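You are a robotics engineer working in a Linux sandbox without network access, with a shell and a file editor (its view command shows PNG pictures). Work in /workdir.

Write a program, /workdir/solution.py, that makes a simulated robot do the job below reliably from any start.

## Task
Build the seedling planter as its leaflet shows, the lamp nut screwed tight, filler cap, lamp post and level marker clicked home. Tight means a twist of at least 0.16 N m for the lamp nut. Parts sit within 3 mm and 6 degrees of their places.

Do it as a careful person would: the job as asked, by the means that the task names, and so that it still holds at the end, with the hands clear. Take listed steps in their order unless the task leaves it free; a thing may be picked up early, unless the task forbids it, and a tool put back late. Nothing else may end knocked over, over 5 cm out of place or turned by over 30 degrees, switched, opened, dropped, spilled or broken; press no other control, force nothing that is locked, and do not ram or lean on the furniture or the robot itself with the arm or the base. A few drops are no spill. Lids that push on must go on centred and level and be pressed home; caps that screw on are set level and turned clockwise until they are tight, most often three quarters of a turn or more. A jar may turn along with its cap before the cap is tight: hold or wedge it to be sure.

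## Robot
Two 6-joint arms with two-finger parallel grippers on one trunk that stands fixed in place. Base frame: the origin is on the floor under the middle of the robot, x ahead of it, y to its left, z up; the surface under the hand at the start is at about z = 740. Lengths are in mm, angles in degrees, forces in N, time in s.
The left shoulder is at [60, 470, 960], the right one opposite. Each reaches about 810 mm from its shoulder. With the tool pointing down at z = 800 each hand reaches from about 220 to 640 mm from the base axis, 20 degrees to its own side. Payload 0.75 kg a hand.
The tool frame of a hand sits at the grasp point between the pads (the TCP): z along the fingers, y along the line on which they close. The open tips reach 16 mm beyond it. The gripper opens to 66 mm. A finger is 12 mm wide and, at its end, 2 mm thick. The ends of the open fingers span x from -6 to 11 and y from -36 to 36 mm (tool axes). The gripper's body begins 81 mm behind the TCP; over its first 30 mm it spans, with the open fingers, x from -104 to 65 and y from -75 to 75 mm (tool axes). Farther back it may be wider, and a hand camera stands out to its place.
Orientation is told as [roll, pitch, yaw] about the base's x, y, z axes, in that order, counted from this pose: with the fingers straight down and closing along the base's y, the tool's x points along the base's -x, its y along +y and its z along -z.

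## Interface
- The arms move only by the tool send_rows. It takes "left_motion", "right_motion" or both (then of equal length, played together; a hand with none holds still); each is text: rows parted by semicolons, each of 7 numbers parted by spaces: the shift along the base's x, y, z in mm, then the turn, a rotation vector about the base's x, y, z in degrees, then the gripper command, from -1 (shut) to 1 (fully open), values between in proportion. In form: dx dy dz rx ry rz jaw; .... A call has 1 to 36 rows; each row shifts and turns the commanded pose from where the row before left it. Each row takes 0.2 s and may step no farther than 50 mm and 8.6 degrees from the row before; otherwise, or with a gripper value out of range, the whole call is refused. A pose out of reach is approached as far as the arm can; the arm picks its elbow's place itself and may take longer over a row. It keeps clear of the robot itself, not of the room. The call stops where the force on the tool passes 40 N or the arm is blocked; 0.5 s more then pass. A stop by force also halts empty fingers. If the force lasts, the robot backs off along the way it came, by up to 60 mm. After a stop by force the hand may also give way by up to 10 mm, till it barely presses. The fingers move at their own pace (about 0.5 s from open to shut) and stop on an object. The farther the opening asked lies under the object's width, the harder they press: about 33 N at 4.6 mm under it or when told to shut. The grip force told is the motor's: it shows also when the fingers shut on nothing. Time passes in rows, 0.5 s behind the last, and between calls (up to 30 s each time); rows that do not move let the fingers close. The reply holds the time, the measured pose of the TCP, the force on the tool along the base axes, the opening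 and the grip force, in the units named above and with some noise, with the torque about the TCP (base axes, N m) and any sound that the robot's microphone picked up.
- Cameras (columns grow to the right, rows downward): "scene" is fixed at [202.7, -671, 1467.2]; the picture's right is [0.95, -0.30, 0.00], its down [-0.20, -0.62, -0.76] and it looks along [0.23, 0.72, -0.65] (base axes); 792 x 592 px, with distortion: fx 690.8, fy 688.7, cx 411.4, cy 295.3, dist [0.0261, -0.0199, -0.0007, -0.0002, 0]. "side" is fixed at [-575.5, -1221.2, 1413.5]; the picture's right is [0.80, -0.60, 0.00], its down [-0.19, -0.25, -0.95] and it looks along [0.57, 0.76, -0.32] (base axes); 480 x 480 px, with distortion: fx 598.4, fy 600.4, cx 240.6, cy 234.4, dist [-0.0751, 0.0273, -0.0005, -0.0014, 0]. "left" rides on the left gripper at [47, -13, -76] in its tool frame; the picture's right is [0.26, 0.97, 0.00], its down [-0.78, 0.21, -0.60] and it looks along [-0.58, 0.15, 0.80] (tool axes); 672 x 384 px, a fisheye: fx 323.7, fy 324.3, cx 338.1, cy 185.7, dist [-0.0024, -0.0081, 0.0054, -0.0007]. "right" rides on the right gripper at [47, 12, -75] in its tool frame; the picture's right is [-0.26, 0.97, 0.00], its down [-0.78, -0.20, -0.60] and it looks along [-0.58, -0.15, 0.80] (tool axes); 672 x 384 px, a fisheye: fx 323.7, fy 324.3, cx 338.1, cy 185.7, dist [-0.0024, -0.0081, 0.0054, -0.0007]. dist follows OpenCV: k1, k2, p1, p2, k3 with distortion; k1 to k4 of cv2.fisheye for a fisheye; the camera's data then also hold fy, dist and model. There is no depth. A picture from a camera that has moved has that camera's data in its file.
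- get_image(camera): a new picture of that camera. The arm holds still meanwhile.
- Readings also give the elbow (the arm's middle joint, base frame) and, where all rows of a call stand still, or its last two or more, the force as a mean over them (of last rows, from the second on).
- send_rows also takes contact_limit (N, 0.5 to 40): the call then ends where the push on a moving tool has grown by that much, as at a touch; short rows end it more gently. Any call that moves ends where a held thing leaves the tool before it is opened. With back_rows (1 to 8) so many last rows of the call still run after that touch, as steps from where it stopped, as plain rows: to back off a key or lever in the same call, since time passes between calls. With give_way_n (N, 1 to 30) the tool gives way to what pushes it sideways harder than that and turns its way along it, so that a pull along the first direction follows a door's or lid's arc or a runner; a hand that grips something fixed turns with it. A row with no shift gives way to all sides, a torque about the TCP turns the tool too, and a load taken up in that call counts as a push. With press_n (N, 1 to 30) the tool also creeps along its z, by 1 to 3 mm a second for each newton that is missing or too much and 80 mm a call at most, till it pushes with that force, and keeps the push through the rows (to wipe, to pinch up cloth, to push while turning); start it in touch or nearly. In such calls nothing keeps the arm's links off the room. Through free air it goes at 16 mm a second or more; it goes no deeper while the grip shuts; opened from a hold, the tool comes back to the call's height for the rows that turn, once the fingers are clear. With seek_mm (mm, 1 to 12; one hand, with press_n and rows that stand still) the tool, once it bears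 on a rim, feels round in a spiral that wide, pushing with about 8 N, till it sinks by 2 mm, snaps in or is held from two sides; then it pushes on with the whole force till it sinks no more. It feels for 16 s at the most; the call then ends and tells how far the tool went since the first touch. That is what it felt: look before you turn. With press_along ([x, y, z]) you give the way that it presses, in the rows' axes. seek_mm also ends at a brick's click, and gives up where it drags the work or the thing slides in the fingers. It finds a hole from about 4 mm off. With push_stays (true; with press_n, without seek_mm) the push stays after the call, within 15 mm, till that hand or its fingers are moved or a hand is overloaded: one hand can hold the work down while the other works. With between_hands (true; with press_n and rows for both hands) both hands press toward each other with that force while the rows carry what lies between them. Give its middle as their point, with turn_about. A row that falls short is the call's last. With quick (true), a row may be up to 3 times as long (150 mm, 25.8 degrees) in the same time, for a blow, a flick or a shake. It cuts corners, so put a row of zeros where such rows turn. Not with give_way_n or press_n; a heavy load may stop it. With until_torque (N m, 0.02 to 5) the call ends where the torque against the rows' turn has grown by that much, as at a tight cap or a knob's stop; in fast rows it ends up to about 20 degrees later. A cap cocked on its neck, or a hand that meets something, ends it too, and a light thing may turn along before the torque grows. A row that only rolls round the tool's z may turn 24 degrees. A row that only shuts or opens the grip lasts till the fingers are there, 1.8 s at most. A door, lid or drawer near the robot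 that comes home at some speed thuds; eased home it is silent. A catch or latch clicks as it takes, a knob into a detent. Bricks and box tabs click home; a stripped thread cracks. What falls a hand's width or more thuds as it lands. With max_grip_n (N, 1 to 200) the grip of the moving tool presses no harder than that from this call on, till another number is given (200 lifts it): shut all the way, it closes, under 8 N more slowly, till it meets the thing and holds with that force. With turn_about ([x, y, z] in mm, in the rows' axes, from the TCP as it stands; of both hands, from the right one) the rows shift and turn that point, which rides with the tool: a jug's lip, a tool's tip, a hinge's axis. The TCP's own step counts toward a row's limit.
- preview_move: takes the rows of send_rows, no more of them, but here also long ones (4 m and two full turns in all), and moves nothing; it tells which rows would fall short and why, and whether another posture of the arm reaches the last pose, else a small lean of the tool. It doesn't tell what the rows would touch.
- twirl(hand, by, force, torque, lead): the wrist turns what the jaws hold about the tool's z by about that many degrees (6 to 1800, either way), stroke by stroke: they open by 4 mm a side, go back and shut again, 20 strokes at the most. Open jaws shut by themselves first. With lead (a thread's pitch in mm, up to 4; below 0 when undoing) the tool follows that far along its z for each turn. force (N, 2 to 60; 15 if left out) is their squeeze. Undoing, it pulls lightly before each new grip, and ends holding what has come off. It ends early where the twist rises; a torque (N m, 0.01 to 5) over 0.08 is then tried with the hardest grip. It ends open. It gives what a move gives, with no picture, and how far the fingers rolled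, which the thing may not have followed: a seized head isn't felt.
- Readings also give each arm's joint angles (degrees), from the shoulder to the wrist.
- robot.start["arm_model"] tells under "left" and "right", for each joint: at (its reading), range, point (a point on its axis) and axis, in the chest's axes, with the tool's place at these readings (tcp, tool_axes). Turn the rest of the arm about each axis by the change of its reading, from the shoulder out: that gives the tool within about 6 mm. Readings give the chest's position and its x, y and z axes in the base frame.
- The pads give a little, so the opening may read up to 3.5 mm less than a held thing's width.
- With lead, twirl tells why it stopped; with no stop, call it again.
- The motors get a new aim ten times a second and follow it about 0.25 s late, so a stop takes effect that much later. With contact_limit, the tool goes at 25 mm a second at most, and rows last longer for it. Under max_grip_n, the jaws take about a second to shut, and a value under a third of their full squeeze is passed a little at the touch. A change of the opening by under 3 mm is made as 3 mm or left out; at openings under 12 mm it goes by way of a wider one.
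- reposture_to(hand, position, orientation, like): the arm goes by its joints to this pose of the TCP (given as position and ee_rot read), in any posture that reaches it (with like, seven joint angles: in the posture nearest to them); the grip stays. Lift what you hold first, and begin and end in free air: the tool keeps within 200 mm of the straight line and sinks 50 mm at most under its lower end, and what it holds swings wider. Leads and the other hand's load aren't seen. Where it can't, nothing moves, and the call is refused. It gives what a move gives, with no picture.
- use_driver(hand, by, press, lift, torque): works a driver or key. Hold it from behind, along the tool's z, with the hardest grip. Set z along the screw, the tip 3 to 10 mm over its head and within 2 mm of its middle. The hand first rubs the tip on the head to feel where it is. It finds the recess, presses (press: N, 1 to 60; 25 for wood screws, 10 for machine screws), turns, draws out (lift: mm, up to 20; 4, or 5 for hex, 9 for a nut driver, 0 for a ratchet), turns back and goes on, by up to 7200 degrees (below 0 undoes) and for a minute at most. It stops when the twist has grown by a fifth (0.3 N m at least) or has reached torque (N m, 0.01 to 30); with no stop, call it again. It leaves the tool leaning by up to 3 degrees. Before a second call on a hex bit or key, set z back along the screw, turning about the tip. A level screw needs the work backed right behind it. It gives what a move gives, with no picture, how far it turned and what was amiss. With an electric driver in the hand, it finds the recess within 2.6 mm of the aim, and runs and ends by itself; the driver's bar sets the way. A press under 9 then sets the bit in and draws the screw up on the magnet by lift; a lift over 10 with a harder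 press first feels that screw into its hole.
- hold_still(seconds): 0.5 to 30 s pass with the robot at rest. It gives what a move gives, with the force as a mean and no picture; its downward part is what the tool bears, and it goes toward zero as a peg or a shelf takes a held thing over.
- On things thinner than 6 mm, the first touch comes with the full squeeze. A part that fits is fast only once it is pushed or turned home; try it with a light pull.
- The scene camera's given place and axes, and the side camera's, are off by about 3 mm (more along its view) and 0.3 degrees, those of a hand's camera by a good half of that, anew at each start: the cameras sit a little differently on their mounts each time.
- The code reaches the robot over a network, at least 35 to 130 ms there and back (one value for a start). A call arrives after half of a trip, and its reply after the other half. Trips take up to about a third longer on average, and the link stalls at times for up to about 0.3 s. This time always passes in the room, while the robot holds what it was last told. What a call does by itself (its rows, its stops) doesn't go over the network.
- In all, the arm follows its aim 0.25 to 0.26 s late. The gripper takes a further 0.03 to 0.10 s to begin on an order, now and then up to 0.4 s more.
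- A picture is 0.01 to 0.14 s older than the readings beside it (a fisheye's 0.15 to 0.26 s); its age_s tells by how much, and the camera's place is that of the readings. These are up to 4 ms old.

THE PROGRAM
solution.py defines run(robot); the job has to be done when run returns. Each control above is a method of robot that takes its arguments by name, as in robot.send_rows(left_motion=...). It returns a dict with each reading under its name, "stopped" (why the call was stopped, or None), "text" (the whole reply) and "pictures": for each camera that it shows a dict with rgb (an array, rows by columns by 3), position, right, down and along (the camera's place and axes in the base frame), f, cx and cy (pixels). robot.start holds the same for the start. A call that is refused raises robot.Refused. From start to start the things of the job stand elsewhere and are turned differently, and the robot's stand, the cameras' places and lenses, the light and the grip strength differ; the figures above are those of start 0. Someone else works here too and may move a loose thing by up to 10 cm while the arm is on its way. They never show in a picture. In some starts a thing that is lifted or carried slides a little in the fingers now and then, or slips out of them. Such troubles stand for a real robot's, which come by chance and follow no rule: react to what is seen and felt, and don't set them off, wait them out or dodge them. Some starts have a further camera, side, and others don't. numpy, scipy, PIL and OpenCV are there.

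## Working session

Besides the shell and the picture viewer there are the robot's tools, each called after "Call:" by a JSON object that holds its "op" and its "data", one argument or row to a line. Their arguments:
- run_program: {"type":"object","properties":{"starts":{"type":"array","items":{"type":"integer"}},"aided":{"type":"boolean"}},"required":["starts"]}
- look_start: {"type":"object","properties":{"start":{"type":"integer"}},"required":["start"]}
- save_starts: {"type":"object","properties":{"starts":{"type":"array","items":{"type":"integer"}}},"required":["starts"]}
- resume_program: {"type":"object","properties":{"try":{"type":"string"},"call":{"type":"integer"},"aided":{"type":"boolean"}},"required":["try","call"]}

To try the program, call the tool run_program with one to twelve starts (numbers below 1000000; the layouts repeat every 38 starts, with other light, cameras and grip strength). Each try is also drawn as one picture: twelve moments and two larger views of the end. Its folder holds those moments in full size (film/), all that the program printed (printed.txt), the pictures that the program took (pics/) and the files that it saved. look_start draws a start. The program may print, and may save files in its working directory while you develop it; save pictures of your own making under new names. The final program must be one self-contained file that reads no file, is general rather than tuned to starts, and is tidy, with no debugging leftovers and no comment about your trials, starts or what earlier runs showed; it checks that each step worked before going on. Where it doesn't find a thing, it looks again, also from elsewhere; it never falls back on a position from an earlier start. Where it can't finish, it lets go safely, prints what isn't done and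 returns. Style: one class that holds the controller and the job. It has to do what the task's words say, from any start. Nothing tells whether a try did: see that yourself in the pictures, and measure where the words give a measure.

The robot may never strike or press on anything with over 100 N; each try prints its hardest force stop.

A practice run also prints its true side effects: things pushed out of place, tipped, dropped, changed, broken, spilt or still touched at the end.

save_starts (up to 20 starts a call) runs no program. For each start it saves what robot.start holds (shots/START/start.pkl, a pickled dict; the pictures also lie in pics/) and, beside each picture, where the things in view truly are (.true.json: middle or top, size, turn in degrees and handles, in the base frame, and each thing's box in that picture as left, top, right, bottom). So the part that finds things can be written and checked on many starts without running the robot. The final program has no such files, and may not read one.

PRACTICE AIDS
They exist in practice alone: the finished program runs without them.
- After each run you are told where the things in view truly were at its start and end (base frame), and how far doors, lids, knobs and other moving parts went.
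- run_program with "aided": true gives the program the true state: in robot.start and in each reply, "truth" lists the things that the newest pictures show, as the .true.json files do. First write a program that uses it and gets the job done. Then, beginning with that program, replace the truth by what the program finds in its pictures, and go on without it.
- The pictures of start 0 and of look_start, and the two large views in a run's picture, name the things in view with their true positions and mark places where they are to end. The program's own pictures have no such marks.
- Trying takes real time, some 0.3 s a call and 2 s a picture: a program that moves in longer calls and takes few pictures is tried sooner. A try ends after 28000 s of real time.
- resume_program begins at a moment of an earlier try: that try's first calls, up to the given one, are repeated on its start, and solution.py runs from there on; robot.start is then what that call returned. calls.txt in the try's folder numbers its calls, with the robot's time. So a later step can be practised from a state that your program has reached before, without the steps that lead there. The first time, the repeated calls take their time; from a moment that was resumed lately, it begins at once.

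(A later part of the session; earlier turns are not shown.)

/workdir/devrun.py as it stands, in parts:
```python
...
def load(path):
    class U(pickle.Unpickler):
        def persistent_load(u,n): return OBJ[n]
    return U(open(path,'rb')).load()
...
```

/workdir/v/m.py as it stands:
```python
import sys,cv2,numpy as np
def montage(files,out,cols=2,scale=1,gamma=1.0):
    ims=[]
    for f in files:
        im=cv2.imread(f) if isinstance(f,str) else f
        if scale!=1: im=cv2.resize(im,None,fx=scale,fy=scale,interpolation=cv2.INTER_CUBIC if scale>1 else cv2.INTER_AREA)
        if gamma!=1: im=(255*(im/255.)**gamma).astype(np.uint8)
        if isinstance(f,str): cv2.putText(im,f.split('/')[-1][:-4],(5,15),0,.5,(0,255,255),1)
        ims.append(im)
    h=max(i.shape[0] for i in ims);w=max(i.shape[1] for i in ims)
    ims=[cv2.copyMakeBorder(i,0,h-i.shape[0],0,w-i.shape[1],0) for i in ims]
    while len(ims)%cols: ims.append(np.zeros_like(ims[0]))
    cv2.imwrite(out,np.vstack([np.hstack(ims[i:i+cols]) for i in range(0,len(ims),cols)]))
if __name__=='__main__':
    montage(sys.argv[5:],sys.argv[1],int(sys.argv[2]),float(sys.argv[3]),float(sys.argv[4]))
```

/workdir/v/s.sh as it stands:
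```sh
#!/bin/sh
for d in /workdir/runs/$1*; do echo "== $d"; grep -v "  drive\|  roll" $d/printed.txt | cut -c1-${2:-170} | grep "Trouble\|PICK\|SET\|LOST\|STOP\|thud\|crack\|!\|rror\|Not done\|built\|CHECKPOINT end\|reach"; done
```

Call:
{"op": "run_program", "data": {
  "starts": [38,68,58,66],
  "aided": true
}}

```text
start 38: the program ran to its end; ended at 1099 s after 627 calls; force stops 0; side effects: pl post is still touched; picture: runs/033_start38/film.png
truly, at the start (base frame, mm): planter trough middle [608.0, 130.0, 771.0], turned -80.0 degrees; water pump middle [373.0, 220.0, 765.0], turned -100.0 degrees; level float middle [433.0, 188.0, 782.0], turned -119.0 degrees; planter deck middle [502.0, 387.0, 757.0], turned 0.0 degrees; net pot middle [309.0, 418.0, 760.0], turned -121.0 degrees; seedling plug middle [413.0, 595.0, 770.0], turned -114.0 degrees; grow dome middle [392.0, -276.0, 760.0], turned -123.0 degrees; net pot middle [409.0, 490.0, 760.0], turned -102.0 degrees; seedling plug middle [503.0, 570.0, 770.0], turned -21.0 degrees; grow dome middle [481.0, -271.0, 760.0], turned -57.0 degrees; net pot middle [688.0, 434.0, 760.0], turned -91.0 degrees; seedling plug middle [575.0, 566.0, 770.0], turned -17.0 degrees; grow dome middle [565.0, -283.0, 760.0], turned -75.0 degrees; net pot middle [661.0, 528.0, 760.0], turned -103.0 degrees; seedling plug middle [725.0, 500.0, 770.0], turned 96.0 degrees; grow dome middle [677.0, -260.0, 760.0], turned -84.0 degrees
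truly, at the end (base frame, mm): planter trough middle [378.0, 27.0, 771.0], turned -180.0 degrees; water pump middle [423.0, 17.0, 771.0], turned 0.0 degrees; level float middle [273.0, 15.0, 788.0], turned -119.0 degrees; planter deck middle [377.0, 45.0, 813.0], turned -179.0 degrees; net pot middle [271.0, 66.0, 794.0], turned -123.0 degrees; seedling plug middle [271.0, 66.0, 806.0], turned -120.0 degrees; grow dome middle [271.0, 66.0, 826.0], turned -123.0 degrees; net pot middle [341.0, 66.0, 794.0], turned -103.0 degrees; seedling plug middle [341.0, 66.0, 806.0], turned -23.0 degrees; grow dome middle [341.0, 66.0, 826.0], turned -56.0 degrees; net pot middle [481.0, 68.0, 794.0], turned -88.0 degrees; seedling plug middle [410.0, 67.0, 806.0], turned -17.0 degrees; grow dome middle [411.0, 67.0, 826.0], turned -91.0 degrees; net pot middle [411.0, 67.0, 794.0], turned -105.0 degrees; seedling plug middle [481.0, 68.0, 806.0], turned 81.0 degrees; grow dome middle [481.0, 69.0, 826.0], turned -98.0 degrees
.04 -0.17] tcp [ 0.6 -0.1  1.4] C F[-0.8, -1.3, 2.3] gap 15.1
#625    drive r 1 mv [0.  0.9 0.4 0.7 0.  0.2] err [-0.02 -0.08 -0.19  0.02  0.15 -0.08] tcp [0.4 0.3 1.6] C F[1.8, 1.9, 4.2] gap 15.1
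#626    drive r 1 mv [ 0.   0.9  0.5  0.6 -0.1  0.1] err [ 0.04 -0.19 -0.1  -0.15 -0.04  0.1 ] tcp [0.5 0.9 2.5] C F[4.0, 3.5, 4.7] gap 15.1
#627    drive r 1 mv [ 0. -0.  0.  0.  0.  0.] err [ 0.01  0.07  0.04  0.14  0.08 -0.03] tcp [-0.7 -0.3 -1. ] C F[-4.6, -9.5, 0.4] gap 15.1
Trouble: the post does not go in.
Trouble: no place to set the post down.
Trouble: no place to set the post down.
Trouble: no place to set the post down.
Trouble: no place to set the post down.
Not done: fit the post, fit the head, fit the nut, tighten the nut.
Trouble: no place to set the post down.
Trouble: no place to set the post down.
Trouble: no place to set the post down.
Trouble: no place to set the post down.
Trouble: no place to set the post down.
Trouble: no place to set the post down.
The right hand could not be taken clear.
Trouble: no place to set the post down.
Trouble: no place to set the post down.
Trouble: no place to set the post down.
Trouble: no place to set the post down.
Trouble: no place to set the post down.
Trouble: no place to set the post down.
The left hand could not be taken clear.
#627 CHECKPOINT end t=1099 real 1705
trough(381.1,48.0,739.7 y-179.1 l0.2); deck(380.4,48.2,795.7 y-179.0 l0.3); head(535.4,-202.0,739.9 y-176.0 l0.3); post(340.9,-56.8,703.8 y-0.6 l8.7); pump(426.7,21.0,745.9 y-179.5 l0.7); pot(274.7,68.7,774.8 y-179.0 l1.4); pot(345.2,70.2,774.6 y-179.0 l0.9); pot(484.3,72.7,774.1 y-179.0 l0.7); pot(415.2,71.0,774.7 y-179.0 l0.5); plug(484.0,72.6,776.3 y-179.0 l0.3); plug(414.3,70.4,776.3 y-179.0 l1.8); plug(344.8,70.7,776.0 y-179.0 l1.3); plug(274.8,68.5,776.0 y-179.0 l0.6); dome(484.5,72.7,806.7 y-179.0 l1.2); dome(274.4,68.7,806.4 y-179.0 l0.8); dome(343.9,68.7,806.6 y-179.0 l1.2); dome(414.1,70.6,806.7 y-179.0 l1.0); float(276.2,16.3,746.0 y-179.1 l0.3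); cap(485.6,19.9,806.8 y-179.0 l0.3); nut(449.4,-170.7,739.7 y0.0 l0.2); marker(276.3,16.5,822.1 y-179.0 l1.3)
left off [ 0.65  0.14 -0.07 -0.86  0.83 -1.36] sag [ 0.   -0.   -0.06  0.12  0.3   0.  ] shift [ 0.4   2.37 -0.23] lag [-0.08 -0.15 -0.05 -0.4  -0.33 -0.3   0.18  1.01  0.33  0.12  0.02  0.22]
right off [-0.69  0.43 -0.52  3.09  1.13  0.92] sag [ 0.   -0.02 -0.01  0.21 -0.05  0.  ] shift [ 7.25 -2.05  0.37] lag [-0.08 -0.15 -0.04 -0.17 -0.27 -0.3   0.13  1.16  0.42  0.13  0.21  0.15]

start 68: the program ran to its end; ended at 455 s after 264 calls; force stops 0; side effects: none; picture: runs/033_start68/film.png
truly, at the start (base frame, mm): planter trough middle [570.0, 27.0, 771.0], turned -90.0 degrees; water pump middle [366.0, 110.0, 765.0], turned -93.0 degrees; level float middle [435.0, 117.0, 782.0], turned -106.0 degrees; planter deck middle [492.0, 277.0, 757.0], turned -7.0 degrees; net pot middle [436.0, 451.0, 760.0], turned -82.0 degrees; seedling plug middle [341.0, 418.0, 770.0], turned -84.0 degrees; grow dome middle [371.0, -398.0, 760.0], turned -113.0 degrees; net pot middle [521.0, 397.0, 760.0], turned -102.0 degrees; seedling plug middle [503.0, 481.0, 770.0], turned -70.0 degrees; grow dome middle [443.0, -383.0, 760.0], turned -90.0 degrees; net pot middle [603.0, 399.0, 760.0], turned -92.0 degrees; seedling plug middle [571.0, 455.0, 770.0], turned -5.0 degrees; grow dome middle [547.0, -392.0, 760.0], turned -75.0 degrees; net pot middle [782.0, 301.0, 760.0], turned -77.0 degrees; seedling plug middle [734.0, 364.0, 770.0], turned 30.0 degrees; grow dome middle [732.0, -383.0, 760.0], turned -117.0 degrees
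truly, at the end (base frame, mm): planter trough middle [402.0, 7.0, 771.0], turned -179.0 degrees; water pump middle [447.0, -2.0, 771.0], turned 1.0 degrees; level float middle [298.0, -7.0, 788.0], turned -102.0 degrees; planter deck middle [401.0, 24.0, 813.0], turned -179.0 degrees; net pot middle [295.0, 45.0, 795.0], turned -81.0 degrees; seedling plug middle [341.0, 418.0, 770.0], turned -84.0 degrees; grow dome middle [371.0, -398.0, 760.0], turned -113.0 degrees; net pot middle [364.0, 45.0, 794.0], turned -101.0 degrees; seedling plug middle [503.0, 481.0, 770.0], turned -70.0 degrees; grow dome middle [443.0, -383.0, 760.0], turned -90.0 degrees; net pot middle [435.0, 47.0, 795.0], turned -91.0 degrees; seedling plug middle [571.0, 455.0, 770.0], turned -5.0 degrees; grow dome middle [547.0, -392.0, 760.0], turned -75.0 degrees; net pot middle [782.0, 301.0, 760.0], turned -77.0 degrees; seedling plug middle [734.0, 364.0, 770.0], turned 30.0 degrees; grow dome middle [732.0, -383.0, 760.0], turned -117.0 degrees
 ] deck[1.00/0.79/92] d=[ 0.1 -0.  -0.   0.   0.  -0. ]
#258  miss pot [-1.7  1.3 22.1  0.5  0.4 -0.1]
#259    drive l 4 mv [ 0.1  1.   1.7 -0.  -3.3 -0.1] err [-0.02  0.3  -0.52  0.18  0.58 -0.25] tcp [ 0.1  0.5 -0.3] C F[2.5, -2.1, 3.7] gap 36.5
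#259  miss pot [0.  0.8 3.6 0.4 0.1 0.2]
#260  grip 49 gap 48.7 F 0.1
#261    drive l 5 mv [-0.  -2.4 -4.1 -0.   6.5  0. ] err [ 0.08  0.37 -0.65  0.03  0.49  0.06] tcp [ 0.9  0.3 -0.3] C F[-1.6, 3.1, -8.0] gap 48.7
#262  look l pot[0.98/0.63/52] d=[ 0.2  0.1  0.4 -0.9  0.  -0. ] deck[1.00/0.92/106] d=[-0.   0.1  0.  -0.   0.  -0. ]
#262  miss pot [ 0.2  0.   0.4 -0.9  0.   0. ]
#262 CHECKPOINT fit_in pot t=446 real 589
Trouble: no way to carry the pot.
Trouble: no way to carry the pot.
Trouble: no way to carry the pot.
Trouble: no way to carry the pot.
Trouble: no way to carry the pot.
Trouble: no way to carry the pot.
Not done: fit the pot, fit the plug, fit the plug, fit the plug, fit the plug, fit the dome, fit the dome, fit the dome, fit the dome, fit the post, fit the head, fit the nut, tighten the nut.
#263    drive l 16 mv [ 36.6 -72.   79.3  -0.5  -8.  127.7] err [-0.41 -0.62  0.01  0.26  0.35 -0.66] tcp [-1.7 -0.5  2.5] 
#264    drive r 1 mv [-0.1  1.1 -0.5  0.1 -0.1 -0.3] err [ 0.11  0.68  0.13 -0.06 -0.    0.26] tcp [-0.4  0.2 -3.5] 
#264 CHECKPOINT end t=455 real 599
trough(398.6,23.2,739.9 y-179.1 l0.1); deck(398.1,22.7,795.7 y-179.1 l0.1); head(493.9,-302.2,740.5 y172.6 l0.1); post(683.8,-301.1,739.9 y89.1 l0.2); pump(444.2,-3.9,746.1 y-179.6 l0.4); pot(293.0,43.5,774.7 y-179.1 l1.1); pot(783.3,298.8,739.9 y-0.0 l0.0); pot(432.5,45.2,774.6 y-179.1 l0.8); pot(362.1,44.2,774.6 y-179.1 l1.4); plug(736.3,361.3,740.4 y-0.0 l0.0); plug(339.8,418.6,740.4 y-0.0 l0.0); plug(571.3,455.0,740.4 y-0.0 l0.1); plug(503.4,481.8,740.2 y0.0 l0.1); dome(367.4,-396.1,739.9 y0.0 l0.0); dome(438.7,-389.6,740.2 y0.0 l0.0); dome(542.7,-392.8,739.8 y-0.0 l0.0); dome(728.3,-386.8,740.0 y-0.0 l0.0); float(293.8,-9.1,746.4 y-179.1 l0.1); cap(503.4,-5.7,806.9 y-179.1 l0.2); nut(356.6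,-237.7,740.0 y-0.0 l0.0); marker(294.8,-8.5,822.4 y-179.1 l1.1)
left off [-0.03  0.46 -0.12 -0.74 -1.11  1.67] sag [ 0.   -0.03 -0.04 -0.08  0.03  0.  ] shift [-4.88  2.39  1.01] lag [-0.08 -0.15 -0.09 -0.67 -0.25 -0.3   0.15  1.24  0.45  0.12  0.22  0.14]
right off [ 0.3   0.64 -0.56 -2.26  2.08 -4.41] sag [ 0.   -0.02 -0.04  0.03  0.17  0.  ] shift [-1.16  2.    0.73] lag [-0.08 -0.15 -0.06 -0.58 -0.27 -0.3   0.16  1.15  0.45  0.07  0.17  0.13]

start 58: the program ran to its end; ended at 1091 s after 607 calls; force stops 0; side effects: none; picture: runs/033_start58/film.png
truly, at the start (base frame, mm): planter trough middle [580.0, 27.0, 771.0], turned -91.0 degrees; water pump middle [436.0, 138.0, 765.0], turned -87.0 degrees; level float middle [374.0, 39.0, 782.0], turned -93.0 degrees; planter deck middle [503.0, 284.0, 757.0], turned 6.0 degrees; net pot middle [422.0, 419.0, 760.0], turned -127.0 degrees; seedling plug middle [313.0, 348.0, 770.0], turned -107.0 degrees; grow dome middle [452.0, -419.0, 760.0], turned -92.0 degrees; net pot middle [507.0, 449.0, 760.0], turned -90.0 degrees; seedling plug middle [530.0, 513.0, 770.0], turned -17.0 degrees; grow dome middle [481.0, -355.0, 760.0], turned -89.0 degrees; net pot middle [600.0, 422.0, 760.0], turned -75.0 degrees; seedling plug middle [594.0, 486.0, 770.0], turned -21.0 degrees; grow dome middle [605.0, -396.0, 760.0], turned -77.0 degrees; net pot middle [687.0, 420.0, 760.0], turned -81.0 degrees; seedling plug middle [709.0, 501.0, 770.0], turned 74.0 degrees; grow dome middle [751.0, -340.0, 760.0], turned -52.0 degrees
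truly, at the end (base frame, mm): planter trough middle [395.0, 0.0, 771.0], turned -179.0 degrees; water pump middle [440.0, -10.0, 771.0], turned -180.0 degrees; level float middle [289.0, -13.0, 788.0], turned -93.0 degrees; planter deck middle [394.0, 18.0, 813.0], turned -180.0 degrees; net pot middle [289.0, 39.0, 794.0], turned -127.0 degrees; seedling plug middle [289.0, 39.0, 806.0], turned -105.0 degrees; grow dome middle [289.0, 39.0, 826.0], turned -93.0 degrees; net pot middle [358.0, 40.0, 794.0], turned -87.0 degrees; seedling plug middle [358.0, 40.0, 807.0], turned -14.0 degrees; grow dome middle [358.0, 39.0, 826.0], turned -88.0 degrees; net pot middle [428.0, 42.0, 794.0], turned -75.0 degrees; seedling plug middle [428.0, 42.0, 806.0], turned -20.0 degrees; grow dome middle [428.0, 41.0, 826.0], turned -75.0 degrees; net pot middle [498.0, 40.0, 794.0], turned -104.0 degrees; seedling plug middle [498.0, 39.0, 806.0], turned 34.0 degrees; grow dome middle [498.0, 39.0, 826.0], turned -7.0 degrees
.45 -0.55] tcp [0.2 0.9 1.3] 
#607  look l !nut[] d=[0. 0. 0. 0. 0. 0.]
Traceback (most recent call last):
  File "/workdir/devrun.py", line 53, in find
    try: return super().find(t,*a)
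                ~~~~~~~~~~~~^^^^^^
  File "/workdir/planter.py", line 1314, in find
    raise Trouble('the %s is not to be found' % thing.name)
planter.Trouble: the nut is not to be found

During handling of the above exception, another exception occurred:

Traceback (most recent call last):
  File "/workdir/devrun.py", line 93, in guard
    try: f()
         ~^^
  File "/workdir/planter.py", line 1756, in build
    self.insist(*steps[0][1:])
    ~~~~~~~~~~~^^^^^^^^^^^^^^^
  File "/workdir/devrun.py", line 66, in insist
    return super().insist(step,*a)
           ~~~~~~~~~~~~~~^^^^^^^^^
  File "/workdir/planter.py", line 1736, in insist
    return step(*arguments)
  File "/workdir/planter.py", line 1672, in fit_in
    thing, way = self.choose(name, how)
                 ~~~~~~~~~~~^^^^^^^^^^^
  File "/workdir/planter.py", line 1640, in choose
    self.find(thing)
    ~~~~~~~~~^^^^^^^
  File "/workdir/devrun.py", line 55, in find
    if 'not to be found' in str(e): raise RuntimeError(str(e))
                                    ^^^^^^^^^^^^^^^^^^^^^^^^^^
RuntimeError: the nut is not to be found
#607 CHECKPOINT end t=1091 real 1512
trough(398.5,21.6,739.9 y-179.6 l0.2); deck(398.4,21.5,795.4 y-179.7 l0.1); head(398.1,-56.5,921.1 y179.9 l2.4); post(399.4,-56.4,766.1 y-179.8 l0.4); pump(444.0,-6.4,746.0 y-179.8 l0.3); pot(293.9,42.6,774.4 y-179.7 l1.5); pot(502.8,44.4,773.8 y-179.7 l0.8); pot(433.7,43.8,774.4 y-179.7 l0.9); pot(363.4,43.8,774.4 y-179.7 l1.0); plug(293.3,42.7,775.7 y-179.7 l1.1); plug(433.6,43.0,775.8 y-179.7 l1.1); plug(503.3,44.1,775.9 y-179.7 l0.2); plug(363.0,43.4,775.8 y-179.7 l0.7); dome(432.5,44.1,806.4 y-179.7 l1.0); dome(362.7,43.3,805.5 y-179.7 l0.9); dome(293.6,43.1,806.2 y-179.7 l1.2); dome(502.5,43.1,805.6 y-179.7 l0.9); float(293.9,-9.7,745.9 y-179.6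 l0.1); cap(503.4,-8.0,806.6 y-179.7 l0.1); nut(400.8,-65.2,740.0 y147.2 l0.0); marker(292.5,-8.5,822.2 y-179.7 l1.3)
left off [ 0.36  0.37 -0.14  0.33 -1.62  3.9 ] sag [ 0.   -0.02 -0.03 -0.08  0.23  0.  ] shift [-4.    3.95  1.24] lag [-0.08 -0.13 -0.11 -0.74 -0.24 -0.3   0.17  0.94  0.51  0.05  0.13  0.12]
right off [-0.74 -0.28  0.13  3.5   0.53  0.75] sag [ 0.   -0.01 -0.01  0.22  0.34  0.  ] shift [10.3   1.09 -0.57] lag [-0.08 -0.14 -0.06 -0.43 -0.27 -0.3   0.12  0.9   0.45  0.09  0.22  0.17]

start 66: the program ran to its end; ended at 980 s after 572 calls; force stops 0; side effects: none; picture: runs/033_start66/film.png
truly, at the start (base frame, mm): planter trough middle [569.0, 41.0, 771.0], turned -91.0 degrees; water pump middle [346.0, 86.0, 765.0], turned -117.0 degrees; level float middle [420.0, 58.0, 782.0], turned -109.0 degrees; planter deck middle [539.0, 279.0, 757.0], turned -5.0 degrees; net pot middle [382.0, 401.0, 760.0], turned -70.0 degrees; seedling plug middle [322.0, 357.0, 770.0], turned -99.0 degrees; grow dome middle [324.0, -352.0, 760.0], turned -98.0 degrees; net pot middle [507.0, 398.0, 760.0], turned -127.0 degrees; seedling plug middle [522.0, 465.0, 770.0], turned -60.0 degrees; grow dome middle [486.0, -409.0, 760.0], turned -85.0 degrees; net pot middle [581.0, 400.0, 760.0], turned -75.0 degrees; seedling plug middle [575.0, 467.0, 770.0], turned 4.0 degrees; grow dome middle [693.0, -242.0, 760.0], turned -90.0 degrees; net pot middle [777.0, 395.0, 760.0], turned -75.0 degrees; seedling plug middle [736.0, 479.0, 770.0], turned 78.0 degrees; grow dome middle [649.0, -382.0, 760.0], turned -87.0 degrees
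truly, at the end (base frame, mm): planter trough middle [416.0, 13.0, 771.0], turned -175.0 degrees; water pump middle [462.0, 7.0, 771.0], turned -175.0 degrees; level float middle [313.0, -8.0, 788.0], turned -101.0 degrees; planter deck middle [414.0, 31.0, 813.0], turned -175.0 degrees; net pot middle [309.0, 44.0, 794.0], turned -71.0 degrees; seedling plug middle [309.0, 44.0, 806.0], turned -99.0 degrees; grow dome middle [310.0, 44.0, 826.0], turned -94.0 degrees; net pot middle [377.0, 50.0, 794.0], turned -126.0 degrees; seedling plug middle [377.0, 50.0, 806.0], turned -59.0 degrees; grow dome middle [378.0, 50.0, 826.0], turned -36.0 degrees; net pot middle [447.0, 56.0, 794.0], turned -70.0 degrees; seedling plug middle [447.0, 56.0, 806.0], turned 10.0 degrees; grow dome middle [518.0, 63.0, 826.0], turned -40.0 degrees; net pot middle [517.0, 63.0, 794.0], turned -159.0 degrees; seedling plug middle [517.0, 63.0, 806.0], turned 44.0 degrees; grow dome middle [447.0, 56.0, 826.0], turned -88.0 degrees
 0.05] tcp [ 0.9 -0.   3.2] 
#572  look l !nut[] d=[0. 0. 0. 0. 0. 0.]
Traceback (most recent call last):
  File "/workdir/devrun.py", line 53, in find
    try: return super().find(t,*a)
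                ~~~~~~~~~~~~^^^^^^
  File "/workdir/planter.py", line 1314, in find
    raise Trouble('the %s is not to be found' % thing.name)
planter.Trouble: the nut is not to be found

During handling of the above exception, another exception occurred:

Traceback (most recent call last):
  File "/workdir/devrun.py", line 93, in guard
    try: f()
         ~^^
  File "/workdir/planter.py", line 1756, in build
    self.insist(*steps[0][1:])
    ~~~~~~~~~~~^^^^^^^^^^^^^^^
  File "/workdir/devrun.py", line 66, in insist
    return super().insist(step,*a)
           ~~~~~~~~~~~~~~^^^^^^^^^
  File "/workdir/planter.py", line 1736, in insist
    return step(*arguments)
  File "/workdir/planter.py", line 1672, in fit_in
    thing, way = self.choose(name, how)
                 ~~~~~~~~~~~^^^^^^^^^^^
  File "/workdir/planter.py", line 1640, in choose
    self.find(thing)
    ~~~~~~~~~^^^^^^^
  File "/workdir/devrun.py", line 55, in find
    if 'not to be found' in str(e): raise RuntimeError(str(e))
                                    ^^^^^^^^^^^^^^^^^^^^^^^^^^
RuntimeError: the nut is not to be found
#572 CHECKPOINT end t=980 real 1386
trough(399.9,24.0,739.7 y-179.6 l0.1); deck(399.7,23.8,795.8 y-179.7 l0.2); head(400.8,-54.9,921.0 y-179.7 l2.2); post(400.8,-54.5,765.7 y180.0 l0.2); pump(444.9,-3.8,745.8 y-178.9 l0.2); pot(434.3,46.3,775.0 y-179.7 l1.5); pot(364.1,45.2,775.1 y-179.7 l1.3); pot(505.0,46.0,775.9 y-179.7 l1.4); pot(294.1,45.4,774.9 y-179.7 l0.5); plug(294.4,45.1,776.2 y-179.7 l0.4); plug(434.4,45.7,776.2 y-179.7 l0.7); plug(363.7,45.8,776.1 y-179.7 l0.9); plug(503.9,46.4,776.4 y-179.7 l1.3); dome(504.5,47.8,806.8 y-179.7 l1.9); dome(434.3,45.9,806.4 y-179.7 l0.3); dome(364.4,45.3,806.4 y-179.7 l1.1); dome(295.5,45.4,806.5 y-179.7 l1.3); float(295.3,-6.4,746.0 y-179.6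 l0.1); cap(504.7,-5.8,806.8 y-179.7 l0.2); nut(393.2,-51.5,740.0 y94.4 l0.0); marker(294.9,-6.2,822.3 y-179.7 l0.8)
left off [ 0.08  0.31 -0.41 -2.81  2.98 -1.67] sag [ 0.   -0.03 -0.05  0.17  0.03  0.  ] shift [ 6.71 -2.77 -0.69] lag [-0.08 -0.13 -0.09 -0.8  -0.22 -0.3   0.1   1.12  0.46  0.03  0.02  0.12]
right off [ 0.37  0.47 -0.06 -4.29  0.52 -0.24] sag [ 0.   -0.   -0.02  0.05  0.07  0.  ] shift [-13.89  -1.79   0.44] lag [-0.08 -0.15 -0.06 -0.43 -0.27 -0.3   0.07  0.91  0.34  0.04  0.1   0.15]
```

```bash
cd /workdir && v/s.sh 033 200 | grep -v "PICK.*cost [01]\.\|no place\|no way\|!nut\[\] d=\[0. 0\|File\|raise\|Error\|planter.Tr"
```

```text
== /workdir/runs/033_start38
#38 SET DOWN float (262.0,200.0,740.0 y-0.0 l0.0)
#51 SET DOWN cap (262.0,280.0,740.0 y0.0 l0.0)
#64 SET DOWN marker (262.0,-80.0,740.0 y0.0 l0.0)
#89 SET DOWN pump (262.0,500.0,740.0 y80.5 l0.0)
#117 SET DOWN float (262.0,360.0,740.0 y-0.1 l0.0)
#491 PICK post (688.6,-190.1,739.9 y0.2 l0.2) right cost 2.2 tilt 38 [  31.   50.  -42.  -27.   50. -142.]
#499  look r !post[0.10/0.00/21] d=[ 0.1 -0.   0.3  0.  -0.   0. ]
#501  look r !post[0.00/0.00/21] d=[-0.5 -0.6 -0.1 -0.1  0.1 -0. ] trough[0.51/0.64/35] d=[-0.3 -0.1  0.  -0.  -0.  -0. ] deck[1.00/0.97/33] d=[-0.2 -0.1  0.  -0.  -0.  -0. ]
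#508  look r !post[0.13/-0.01/23] d=[-0.1 -0.4 -0.2 -0.1  0.  -0. ] trough[0.46/0.72/35] d=[-0.  -0.1  0.  -0.  -0.   0. ] deck[1.00/0.93/33] d=[ 0.  -0.1  0.  -0.  -0.   0. ]
#510  look r !post[0.00/-0.02/22] d=[-0.   0.1 -0.1  0.   0.  -0. ] trough[0.57/0.63/37] d=[ 0.1  0.   0.  -0.  -0.   0. ] deck[1.00/0.97/34] d=[ 0.1  0.   0.  -0.  -0.   0. ]
#517  look r !post[0.00/0.02/17] d=[-0.1  0.1 -0.  -0.   0.   0. ] trough[0.53/0.67/36] d=[-0.   0.1  0.  -0.  -0.  -0. ] deck[1.00/0.96/32] d=[-0.   0.1  0.  -0.   0.   0. ]
#519  look r !post[0.00/0.02/22] d=[-0.1  0.2 -0.1  0.   0.   0. ] trough[0.43/0.64/37] d=[-0.   0.1  0.  -0.  -0.  -0. ] deck[1.00/0.97/33] d=[-0.   0.1  0.  -0.   0.  -0. ]
#526  look r !post[0.00/-0.01/16] d=[ 0.2  0.1  0.   0.  -0.   0. ] trough[0.46/0.65/37] d=[ 0.  0.  0. -0. -0. -0.] deck[1.00/0.98/33] d=[ 0.  0.  0. -0.  0. -0.]
#528  look r !post[0.00/0.01/22] d=[ 0. -0.  0. -0.  0. -0.] trough[0.54/0.67/37] d=[ 0.1 -0.   0.  -0.  -0.   0. ] deck[1.00/0.98/33] d=[ 0.1 -0.   0.  -0.  -0.   0. ]
#535  look r !post[0.17/0.03/12] d=[-0.1 -0.1  0.  -0.   0.   0. ] trough[0.54/0.68/35] d=[-0.  0.  0. -0. -0. -0.] deck[1.00/0.98/33] d=[-0.  0.  0. -0.  0. -0.]
#537  look r !post[0.00/-0.01/22] d=[0.  0.1 0.  0.  0.  0. ] trough[0.43/0.68/37] d=[ 0.  0.  0. -0. -0.  0.] deck[1.00/0.98/34] d=[ 0.  0.  0. -0.  0.  0.]
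#544  look r !post[0.11/-0.00/18] d=[-0.1 -0.4  0.  -0.1  0.  -0. ] trough[0.40/0.74/35] d=[ 0.1 -0.1  0.  -0.  -0.   0. ] deck[1.00/0.98/33] d=[ 0.1 -0.1  0.  -0.  -0.   0. ]
Trouble: the post does not go in.
#544 SET DOWN post (228.1,-68.0,747.8 y-44.0 l88.6)
#546  look r !post[0.13/0.00/31] d=[-0.5  0.8  0.3  0.1 -0.   0.1]
#549 PICK post (224.5,-68.4,747.8 y-43.7 l88.6) right cost 3.8 tilt 51 [  25.   45.    9.   47.   69. -145.]
#559  look r !post[0.36/0.04/39] d=[ 0.3 -1.1 -0.3 -0.1  0.  -0. ] trough[0.57/0.65/94] d=[ 0.1 -0.4  0.  -0.   0.  -0.1] deck[1.00/0.97/59] d=[ 0.1 -0.4  0.  -0.   0.  -0.1]
#572  look r post[0.55/0.53/33] d=[ 64.2   2.5   5.8   0.7 -21.2   0.4] !trough[0.30/0.45/90] d=[-0.  -0.1 -0.   0.   0.  -0. ] deck[0.84/0.81/60] d=[-0.  -0.1  0.   0.   0.  -0. ]
#576  look r post[] d=[ 0.1 -0.1 -0.2 -0.  -0.1 -0. ] !trough[0.26/0.48/61] d=[-0.3 -0.2  0.  -0.  -0.  -0.1] deck[1.00/1.00/53] d=[-0.3 -0.2  0.  -0.  -0.  -0.1]
#586  look r post[0.53/0.67/30] d=[-4.5  0.3  0.6  0.1  1.3  0. ] !trough[0.30/0.36/64] d=[-0.1 -0.   0.  -0.  -0.  -0. ] deck[1.00/0.96/64] d=[-0.1 -0.   0.  -0.  -0.  -0. ]
#592  look r post[] d=[ 0.4  0.1 -0.1 -0.  -0.1 -0. ] !trough[0.26/0.40/62] d=[ 0.   0.1  0.  -0.  -0.  -0. ] deck[1.00/0.99/53] d=[ 0.   0.1  0.  -0.  -0.  -0. ]
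#602  look r post[] d=[-0.2 -0.   0.1  0.   0.  -0. ] !trough[0.24/0.30/74] d=[-0.1 -0.   0.   0.  -0.   0. ] deck[1.00/0.93/68] d=[-0.1 -0.   0.   0.  -0.   0. ]
#605  look r post[] d=[ 0.4 -0.1  0.  -0.  -0.   0. ] !trough[0.27/0.41/60] d=[ 0.1 -0.1  0.  -0.  -0.  -0. ] deck[1.00/1.00/53] d=[ 0.1 -0.1  0.  -0.  -0.  -0. ]
#615  look r post[] d=[-0.1  0.  -0.   0.   0.  -0. ] !trough[0.24/0.33/72] d=[-0.  0.  0.  0. -0.  0.] deck[1.00/0.96/66] d=[-0.  0.  0.  0. -0.  0.]
#619  look r post[] d=[ 0.2 -0.   0.  -0.  -0.   0. ] !trough[0.25/0.42/60] d=[ 0.  0.  0. -0. -0. -0.] deck[1.00/0.99/53] d=[ 0.  0.  0. -0. -0. -0.]
Trouble: the post does not go in.
Not done: fit the post, fit the head, fit the nut, tighten the nut.
#627 CHECKPOINT end t=1099 real 1705
== /workdir/runs/033_start58
#35 SET DOWN pump (262.0,160.0,740.0 y93.0 l0.0)
   #36 send_rows STOP stopped in row 8 (left hand): the held thing left the tool; the commanded pose is now the measured one []
Trouble: the pump slipped out.
#46 SET DOWN float (262.0,-100.0,740.0 y0.0 l0.0)
#61 SET DOWN cap (262.0,-180.0,740.0 y0.0 l0.0)
#75 SET DOWN marker (322.0,-140.0,740.0 y-0.0 l0.0)
#118  look l pump[0.88/0.49/72] d=[-0.1 -0.1 -2.7 -0.6 -0.3 -0.2] !trough[0.08/-0.02/136] d=[-2.4 -3.6  0.1 -0.   0.   0.7] LOST trough(401,24)[0.08/-0.02/136]
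Trouble: the trough is not seen.
#118 SET DOWN pump (262.0,140.0,740.0 y-179.5 l0.0)
#126  look l !trough[0.59/0.73/242] d=[0. 0. 0. 0. 0. 0.]
#128  look l !trough[0.95/0.92/152] d=[0. 0. 0. 0. 0. 0.]
#130  look l !trough[0.62/0.62/264] d=[0. 0. 0. 0. 0. 0.]
#140 SET DOWN pump (262.0,180.0,740.0 y0.6 l0.0)
#477 PICK dome (757.5,-331.8,739.9 y0.0 l0.0) right cost 5.3 tilt 45 [  4.  68. -47.  42.  41. 110.]
#495 PICK post (692.8,-287.0,740.7 y-0.4 l0.2) right cost 2.1 tilt 38 [  21.   39.  -22.  -24.   38. -148.]
#506  look r post[] d=[-0.3 -0.4 -0.2 -0.1  0.  -0. ] !trough[0.43/0.35/90] d=[-0.1  0.1  0.   0.  -0.  -0. ] deck[1.00/0.99/74] d=[-0.1  0.1  0.   0.  -0.  -0. ]
   #525 send_rows STOP stopped in row 5 (right hand): the held thing left the tool; the commanded pose is now the measured one []
Trouble: the head slipped out.
#558  look r nut[] d=[ 0.1 -0.6  0.  -0.1 -0.  -0. ] !post[] d=[ 0.5 -0.8 -0.1  0.  -0.  -0. ] head[1.00/0.69/99] d=[ 0.4 -0.9 -0.1 -0.1 -0.1  0.1]
#561  look r nut[] d=[-0.1  0.2  0.1 -0.   0.   0. ] !post[0.30/0.00/10] d=[ 0.1  0.1 -0.  -0.  -0.  -0. ] head[0.82/0.57/55] d=[ 0.   0.2  0.  -0.   0.   0. ]
   #564 send_rows STOP stopped in row 9 (right hand): the held thing left the tool; the commanded pose is now the measured one []
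Trouble: the nut slipped out.
#607 CHECKPOINT end t=1091 real 1512
== /workdir/runs/033_start66
#36 SET DOWN pump (262.0,160.0,740.0 y61.9 l0.0)
#50 SET DOWN float (262.0,-100.0,740.0 y-0.0 l0.0)
#66 SET DOWN cap (342.0,180.0,740.0 y-0.0 l0.0)
#83 SET DOWN marker (322.0,-140.0,740.0 y-0.0 l0.0)
   #123 send_rows STOP stopped in row 6 (left hand): the held thing left the tool; the commanded pose is now the measured one []
Trouble: the pump slipped out.
#125 PICK pump (309.8,111.3,740.0 y91.2 l0.0) left cost 3.7 tilt 20 [-47.  29.  18. -27.  38.  95.]
#291 PICK pot (779.1,380.9,740.3 y0.0 l0.1) left cost 3.0 tilt 38 [  -5.   66.  -49.   -8.   33. -162.]
#450 PICK dome (679.6,-256.5,739.6 y0.0 l0.0) right cost 5.3 tilt 38 [  28.   68.  -53.  -34.   58. -106.]
#521  look r nut[1.00/0.81/32] d=[-0.6 -0.4 -0.   0.8  0.3  0. ] !post[] d=[-0.5 -0.1 -0.   0.   0.   0. ] head[0.93/0.74/73] d=[-0.5 -0.1  0.   0.   0.   0.1]
#524  look r nut[] d=[ 0.2  0.4 -0.  -0.7 -0.3 -0. ] !post[] d=[ 0.1 -0.1  0.   0.  -0.   0. ] head[0.87/0.57/52] d=[ 0.1 -0.2  0.   0.   0.   0. ]
   #527 send_rows STOP stopped in row 7 (right hand): the held thing left the tool; the commanded pose is now the measured one []
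Trouble: the nut slipped out.
#572 CHECKPOINT end t=980 real 1386
== /workdir/runs/033_start68
#38 SET DOWN pump (262.0,160.0,740.0 y87.8 l0.0)
#51 SET DOWN float (342.0,180.0,740.0 y-0.0 l0.0)
#64 SET DOWN cap (262.0,-100.0,740.0 y-0.0 l0.0)
#80 SET DOWN marker (322.0,-140.0,740.0 y-0.0 l0.0)
#87  look r !trough[0.05/-0.01/134] d=[-0. -0.  0.  0. -0. -0.]
Trouble: the trough is not where it was.
Not done: fit the pot, fit the plug, fit the plug, fit the plug, fit the plug, fit the dome, fit the dome, fit the dome, fit the dome, fit the post, fit the head, fit the nut, tighten the nut.
#264 CHECKPOINT end t=455 real 599
```

```bash
cd /workdir && for r in 033_start58 033_start66; do echo == $r; awk '/CHECKPOINT fit_in nut/{f=1} f{print; n++} n>34{exit}' runs/$r/printed.txt | cut -c1-200; done
```

```text
== 033_start58
#548 CHECKPOINT fit_in nut t=971 real 1347
#548 PICK nut (393.0,-217.8,739.9 y0.0 l0.1) right cost 0.0 tilt 0 [39. 32. 16. -4. 41. 82.]
#549    drive r 26 mv [-14.5 -11.7  55.7   0.2 -44.1 119.7] err [-0.02  0.38  0.06 -0.13 -0.02  0.72] tcp [-0.8 -1.2 -3. ] 
#550  look r nut[0.78/0.67/58] d=[-0.6  0.1 -0.  -0.  -0.  -0. ]
#551    drive r 4 mv [ 0.1  3.2  0.7  0.1 -4.3 -0.6] err [ 0.12  0.02 -0.21 -0.14  0.24  0.01] tcp [0.2 0.8 0.6] 
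#552    drive r 4 mv [-0.1  2.6  0.4  0.1 -3.  -0. ] err [ 0.15  0.09 -0.08 -0.2   0.05 -0.08] tcp [-0.3  0.6 -0.4] 
#553    drive r 1 mv [-0.2  0.3  0.1  0.2 -0.5  0.1] err [-0.01 -0.06  0.03  0.09  0.03 -0.26] tcp [-0.1  0.   0.3] 
#554  grip 0 gap 28.8 F 25.0
#555    drive r 3 mv [ 0.  -3.  -0.2  0.   3.2 -0. ] err [ 0.04 -0.25  0.17  0.01 -0.43  0.29] tcp [0.6 0.9 1.2] C F[0.5, 0.7, -8.7] gap 28.8
#556  look r nut[0.94/0.74/35] d=[ 0.4 -0.8  0.2  0.6  1.1 -0. ]
#557    drive r 14 mv [ 14.6   7.  -56.6  -1.5  49.8  14.3] err [ 0.04 -0.43  0.01  0.01  0.07  0.14] tcp [-0.6 -0.2  3.9] 
#558  look r nut[] d=[ 0.1 -0.6  0.  -0.1 -0.  -0. ] !post[] d=[ 0.5 -0.8 -0.1  0.  -0.  -0. ] head[1.00/0.69/99] d=[ 0.4 -0.9 -0.1 -0.1 -0.1  0.1]
#559    drive r 4 mv [ 0.1  0.4  2.6  0.1 -2.6  0. ] err [ 0.12 -0.14  0.44 -0.33 -0.36  0.33] tcp [-0.1 -0.2 -0.9] 
#560    drive r 4 mv [-0.1  0.4  1.5  0.4 -1.4 -0.3] err [-0.04 -0.21  0.21 -0.36 -0.36  0.  ] tcp [ 1.6 -0.5  1. ] C F[5.8, 6.6, 10.7] gap 28.8
#561  look r nut[] d=[-0.1  0.2  0.1 -0.   0.   0. ] !post[0.30/0.00/10] d=[ 0.1  0.1 -0.  -0.  -0.  -0. ] head[0.82/0.57/55] d=[ 0.   0.2  0.  -0.   0.   0. ]
#561  miss nut [ 1.2 -0.5 -0.4 -0.3 -0.1 -0. ]
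#562    drive r 4 mv [ 0.   0.1  0.5  0.4 -0.3  0. ] err [-0.01 -0.17 -0.33 -0.38 -0.02  0.09] tcp [1.9 0.1 3.4] C F[10.3, 14.3, 16.2] gap 28.8
#562  miss nut [ 1.6 -0.2 -0.5 -0.2 -0.3 -0.1]
   #564 send_rows STOP stopped in row 9 (right hand): the held thing left the tool; the commanded pose is now the measured one []
Trouble: the nut slipped out.
#565    drive r 8 mv [ -6.4  -2.4  15.8   2.7 -12.9  -4. ] err [ 0.2   0.05  0.21  0.28 -0.27 -0.07] tcp [-2.   1.9 -1.5] 
#566  look r !nut[] d=[0. 0. 0. 0. 0. 0.]
#567    drive r 20 mv [ 10.5  -8.9   5.4  -0.3   3.4 110.7] err [-0.1   0.02  0.11 -0.03 -0.13 -0.22] tcp [ 0.8 -0.5 -0.7] 
#568  look r !nut[] d=[0. 0. 0. 0. 0. 0.]
#569    drive r 11 mv [  3.8 -34.5  60.3 -21.6 -52.7 -19.2] err [ 0.    0.15  0.23  0.13 -0.49  0.1 ] tcp [-0.8  0.3 -1.6] 
#570  look r !nut[] d=[0. 0. 0. 0. 0. 0.]
#571    drive r 13 mv [-17.   22.4 -38.9  21.5  43.4 -94.1] err [ 0.07  0.31 -0.1  -0.36  0.12  0.39] tcp [ 0.5 -0.5 -1.6] 
#572  look r !nut[] d=[0. 0. 0. 0. 0. 0.]
#573    drive r 17 mv [-31.  -35.9  29.1   0.3   6.6  68.8] err [-0.19 -0.46  0.1   0.14 -0.05 -0.49] tcp [-0.5 -0.4  1.3] 
#574    drive l 12 mv [-40.9  41.2 -38.1   0.   -2.   19.5] err [-0.38  0.63 -0.38  0.2   0.24 -0.82] tcp [-1.3 -2.  -2.9] 
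#575  look l !nut[] d=[0. 0. 0. 0. 0. 0.]
#576    drive l 12 mv [ 41.4 -40.2  37.9  -0.2   1.8 -18.2] err [-0.16 -0.63 -0.04 -0.06 -0.02 -0.23] tcp [-0.3 -0.8  2.7] 
#577    drive r 11 mv [ 28.9  38.7 -27.1  -6.8 -25.3  12.6] err [ 0.06  0.05  0.25 -0.09 -0.12  0.5 ] tcp [-0.9 -0.4 -1.6] 
#578  look r !nut[] d=[0. 0. 0. 0. 0. 0.]
#579    drive r 11 mv [-28.8 -38.1  26.5   6.7  25.3 -12.7] err [ 0.02 -0.32  0.27 -0.11 -0.33  0.17] tcp [-0.2 -0.3 -0.1] 
== 033_start66
#511 CHECKPOINT fit_in nut t=846 real 1210
#511 PICK nut (414.3,-223.1,739.6 y-0.0 l0.1) right cost 0.5 tilt 0 [ 34.  36.   7.   4.  46. 124.]
#512    drive r 32 mv [-12.8  -4.   41.1  -6.7 -30.2 166.9] err [ 0.09  0.04  0.18 -0.   -0.47  0.22] tcp [-0.1  0.7 -1. ] 
#513  look r nut[0.79/0.63/58] d=[-0.6  0.4  0.  -0.  -0.   0. ]
#514    drive r 4 mv [-0.   3.2  0.6 -0.1 -3.5 -0.2] err [-0.03 -0.21  0.06 -0.18 -0.07 -0.15] tcp [ 0.8 -0.3  1.4] 
#515    drive r 4 mv [ 0.   2.6  0.1  0.2 -2.5  0.2] err [-0.03  0.04  0.19  0.17  0.05  0.26] tcp [-1.4 -0.7 -1. ] 
#516    drive r 1 mv [ 0.   0.3 -0.2 -0.2 -0.4 -0.3] err [ 0.07 -0.17  0.21 -0.14 -0.44  0.05] tcp [0.4 0.4 0.5] 
#517  grip 0 gap 28.1 F 32.6
#518    drive r 3 mv [ 0.  -2.8 -0.1 -0.   2.9  0. ] err [-0.04  0.44 -0.17  0.13  0.09 -0.48] tcp [-0.4 -0.2 -2.7] C F[-1.2, -1.1, -9.2] gap 28.1
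#519  look r nut[0.97/0.77/33] d=[-0.2 -0.7 -0.1  1.3  0.2 -0. ]
#520    drive r 14 mv [ 15.8  11.2 -64.5  -1.3  53.7  16.6] err [ 0.03 -0.76  0.18  0.15 -0.15  0.13] tcp [-0.9  0.2  6.4] 
#521  look r nut[1.00/0.81/32] d=[-0.6 -0.4 -0.   0.8  0.3  0. ] !post[] d=[-0.5 -0.1 -0.   0.   0.   0. ] head[0.93/0.74/73] d=[-0.5 -0.1  0.   0.   0.   0.1]
#522    drive r 4 mv [ 0.2  0.8  2.3 -0.8 -1.9 -0. ] err [-0.05  0.21 -0.4   0.13  0.17  0.02] tcp [0.4 0.4 0. ] 
#523    drive r 4 mv [ 0.  -0.5  3.4 -0.1 -2.4  0. ] err [-0.   -0.34  0.33  0.13 -0.35 -0.13] tcp [-0.2  0.4  1.6] C F[17.0, 19.6, 9.2] gap 27.4
#524  look r nut[] d=[ 0.2  0.4 -0.  -0.7 -0.3 -0. ] !post[] d=[ 0.1 -0.1  0.   0.  -0.   0. ] head[0.87/0.57/52] d=[ 0.1 -0.2  0.   0.   0.   0. ]
#524  miss nut [ 0.   0.3 -0.1 -0.8 -0.1  0.1]
#525    drive r 4 mv [-0.3 -0.5  1.8  0.5 -1.2 -0.1] err [ 0.09 -0.4  -0.01 -0.17 -0.14 -0.13] tcp [0.1 0.5 3.9] C F[16.9, 20.3, 9.6] gap 27.4
#525  miss nut [ 0.1  0.2 -0.1 -0.1 -0.2  0.2]
   #527 send_rows STOP stopped in row 7 (right hand): the held thing left the tool; the commanded pose is now the measured one []
Trouble: the nut slipped out.
#528    drive r 8 mv [  1.3 -12.7  33.    0.5 -21.1 -14.1] err [-0.23 -0.06 -0.03  0.14 -0.02  0.65] tcp [ 1.4 -0.7  0.7] 
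#529  look r !nut[] d=[0. 0. 0. 0. 0. 0.]
#530    drive r 19 mv [  -8.7    9.1  -24.7   -0.1   15.7 -109.6] err [ 0.16 -1.08  2.22 -0.41 -1.7   0.38] tcp [-1.3 -1.  -1.6] 
#531  look r !nut[] d=[0. 0. 0. 0. 0. 0.]
#532    drive r 8 mv [-23.3   1.2  11.   30.1  -5.1 -28. ] err [ 0.12 -0.25  0.31  0.08 -0.33 -0.02] tcp [-0.6  1.2  0.7] 
#533  look r !nut[] d=[0. 0. 0. 0. 0. 0.]
#534    drive r 18 mv [ 31.  -31.3  40.2 -29.7 -15.2 135.6] err [-0.    0.17  0.42 -0.18 -0.62 -0.17] tcp [ 0.4 -0.5 -3.2] 
#535  look r !nut[] d=[0. 0. 0. 0. 0. 0.]
#536    drive r 10 mv [-39.8 -27.8  20.7   0.2   7.1 -19.6] err [ 0.44 -0.28 -0.17  0.02 -0.17  0.36] tcp [0.7 2.2 2.1] 
#537    drive l 12 mv [-40.9  26.1 -10.   -2.8 -30.2  20.8] err [-0.38  0.54 -0.17  0.52  0.15 -0.77] tcp [-1.  -0.9 -2.9] 
#538  look l !nut[] d=[0. 0. 0. 0. 0. 0.]
#539    drive l 12 mv [ 41.4 -25.4   9.8   2.3  29.8 -19.9] err [-0.08 -0.14  0.03  0.17 -0.35  0.41] tcp [1.  0.  0.5] 
#540    drive r 15 mv [  9.   49.6 -48.5  13.8  -7.8 -75.3] err [-0.03 -0.23  0.7  -0.02 -0.1  -0.16] tcp [-2.4 -1.3 -1.8] 
#541  look r !nut[] d=[0. 0. 0. 0. 0. 0.]
#542    drive r 15 mv [ -9.4 -48.9  47.7 -13.9   8.   75.1] err [ 0.07  0.29 -0.44 -0.07 -0.42  0.09] tcp [3.6 0.8 1. ] 
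```

```bash
cd /workdir && python - <<'E'
import pickle
for run in ('033_start58','033_start66'):
    L=pickle.load(open('runs/%s/log.pkl'%run,'rb'))
    for k in [l['n'] for l in L if 'left the tool' in (l['r'].get('stopped') or '')]:
      for l in L:
        if k-2<=l['n']<=k and l['name']=='send_rows':
            r=l['r'];h='left' if 'left_motion' in l['kw'] else 'right';print(run,l['n'],r['time_s'],r[h+'_position'],r[h+'_ee_rot'],r[h+'_contact_force'],r[h+'_ft_torque'],r[h+'_finger_gap'],r[h+'_grip_force'],r.get('heard'),(r['stopped'] or '')[:18],len(l['kw'][h+'_motion'].split(';')))
      print()
E
a=runs/033_start58/ov; b=runs/033_start66/ov; python v/m.py v/a.png 3 0.75 1.6 $a/561.jpg $a/566.jpg $a/568.jpg $b/524.jpg $b/529.jpg $b/531.jpg
```

```text
033_start58 34 63.3 [435.7, 141.0, 791.5] [-0.9, -1.0, -172.6] [3.2, -2.5, -7.4] [-0.21, -0.17, 0.03] 33.0 24.8 None  5
033_start58 36 66.3 [256.5, 159.2, 800.8] [-1.6, 0.1, -173.9] [2.0, -1.9, 0.2] [0.15, 0.13, 0.01] 0.0 19.3 None stopped in row 8 ( 11

033_start58 523 933.1 [488.7, -269.2, 760.1] [-1.6, 2.6, 88.8] [-11.1, -5.6, 3.3] [0.17, -0.2, -0.07] 46.0 0.1 None  3
033_start58 524 934.5 [488.7, -269.0, 760.1] [-1.5, 2.7, 88.8] [-7.5, -4.3, 2.6] [0.24, -0.39, -0.02] 27.3 25.2 None  3
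033_start58 525 936.6 [488.8, -269.0, 781.5] [-1.5, 2.9, 88.7] [-0.3, -0.6, 0.4] [0.0, 0.09, -0.05] 0.0 19.2 None stopped in row 5 ( 5

033_start58 562 996.1 [389.4, -59.3, 967.1] [1.5, -5.2, -44.2] [10.3, 14.3, 16.2] [-0.4, 0.35, -0.06] 28.8 24.8 None  5
033_start58 563 996.9 [389.3, -59.3, 967.2] [1.5, -5.2, -44.2] [-2.7, -3.3, -4.2] [0.34, -0.16, 0.05] 28.8 25.3 None  1
033_start58 564 999.5 [395.3, -67.7, 972.8] [-4.4, 4.4, 103.8] [-0.6, -3.4, -0.2] [0.33, -0.17, 0.02] 0.0 19.2 None stopped in row 9 ( 14

033_start66 121 206.2 [270.0, 158.8, 787.5] [1.3, 7.3, -32.4] [-1.0, 1.7, -9.4] [-0.32, -0.14, 0.04] 32.8 33.4 None  5
033_start66 123 209.6 [277.0, 156.7, 956.3] [1.7, 6.6, -29.0] [1.3, -1.1, 0.3] [0.06, 0.12, 0.01] 0.0 26.1 None stopped in row 6 ( 29

033_start66 525 873.0 [406.6, -44.1, 972.5] [-2.0, 2.4, -89.9] [16.9, 20.3, 9.6] [-0.44, 0.18, 0.0] 27.4 33.3 None  6
033_start66 526 873.8 [406.5, -44.1, 972.4] [-1.9, 2.6, -89.9] [-0.7, -0.7, -1.1] [0.13, 0.05, 0.0] 27.4 33.2 None  1
033_start66 527 875.6 [398.7, -40.9, 973.5] [2.7, 2.7, 4.5] [10.2, 11.6, 5.9] [-0.34, 0.11, 0.01] 0.0 24.6 None stopped in row 7 ( 16
```

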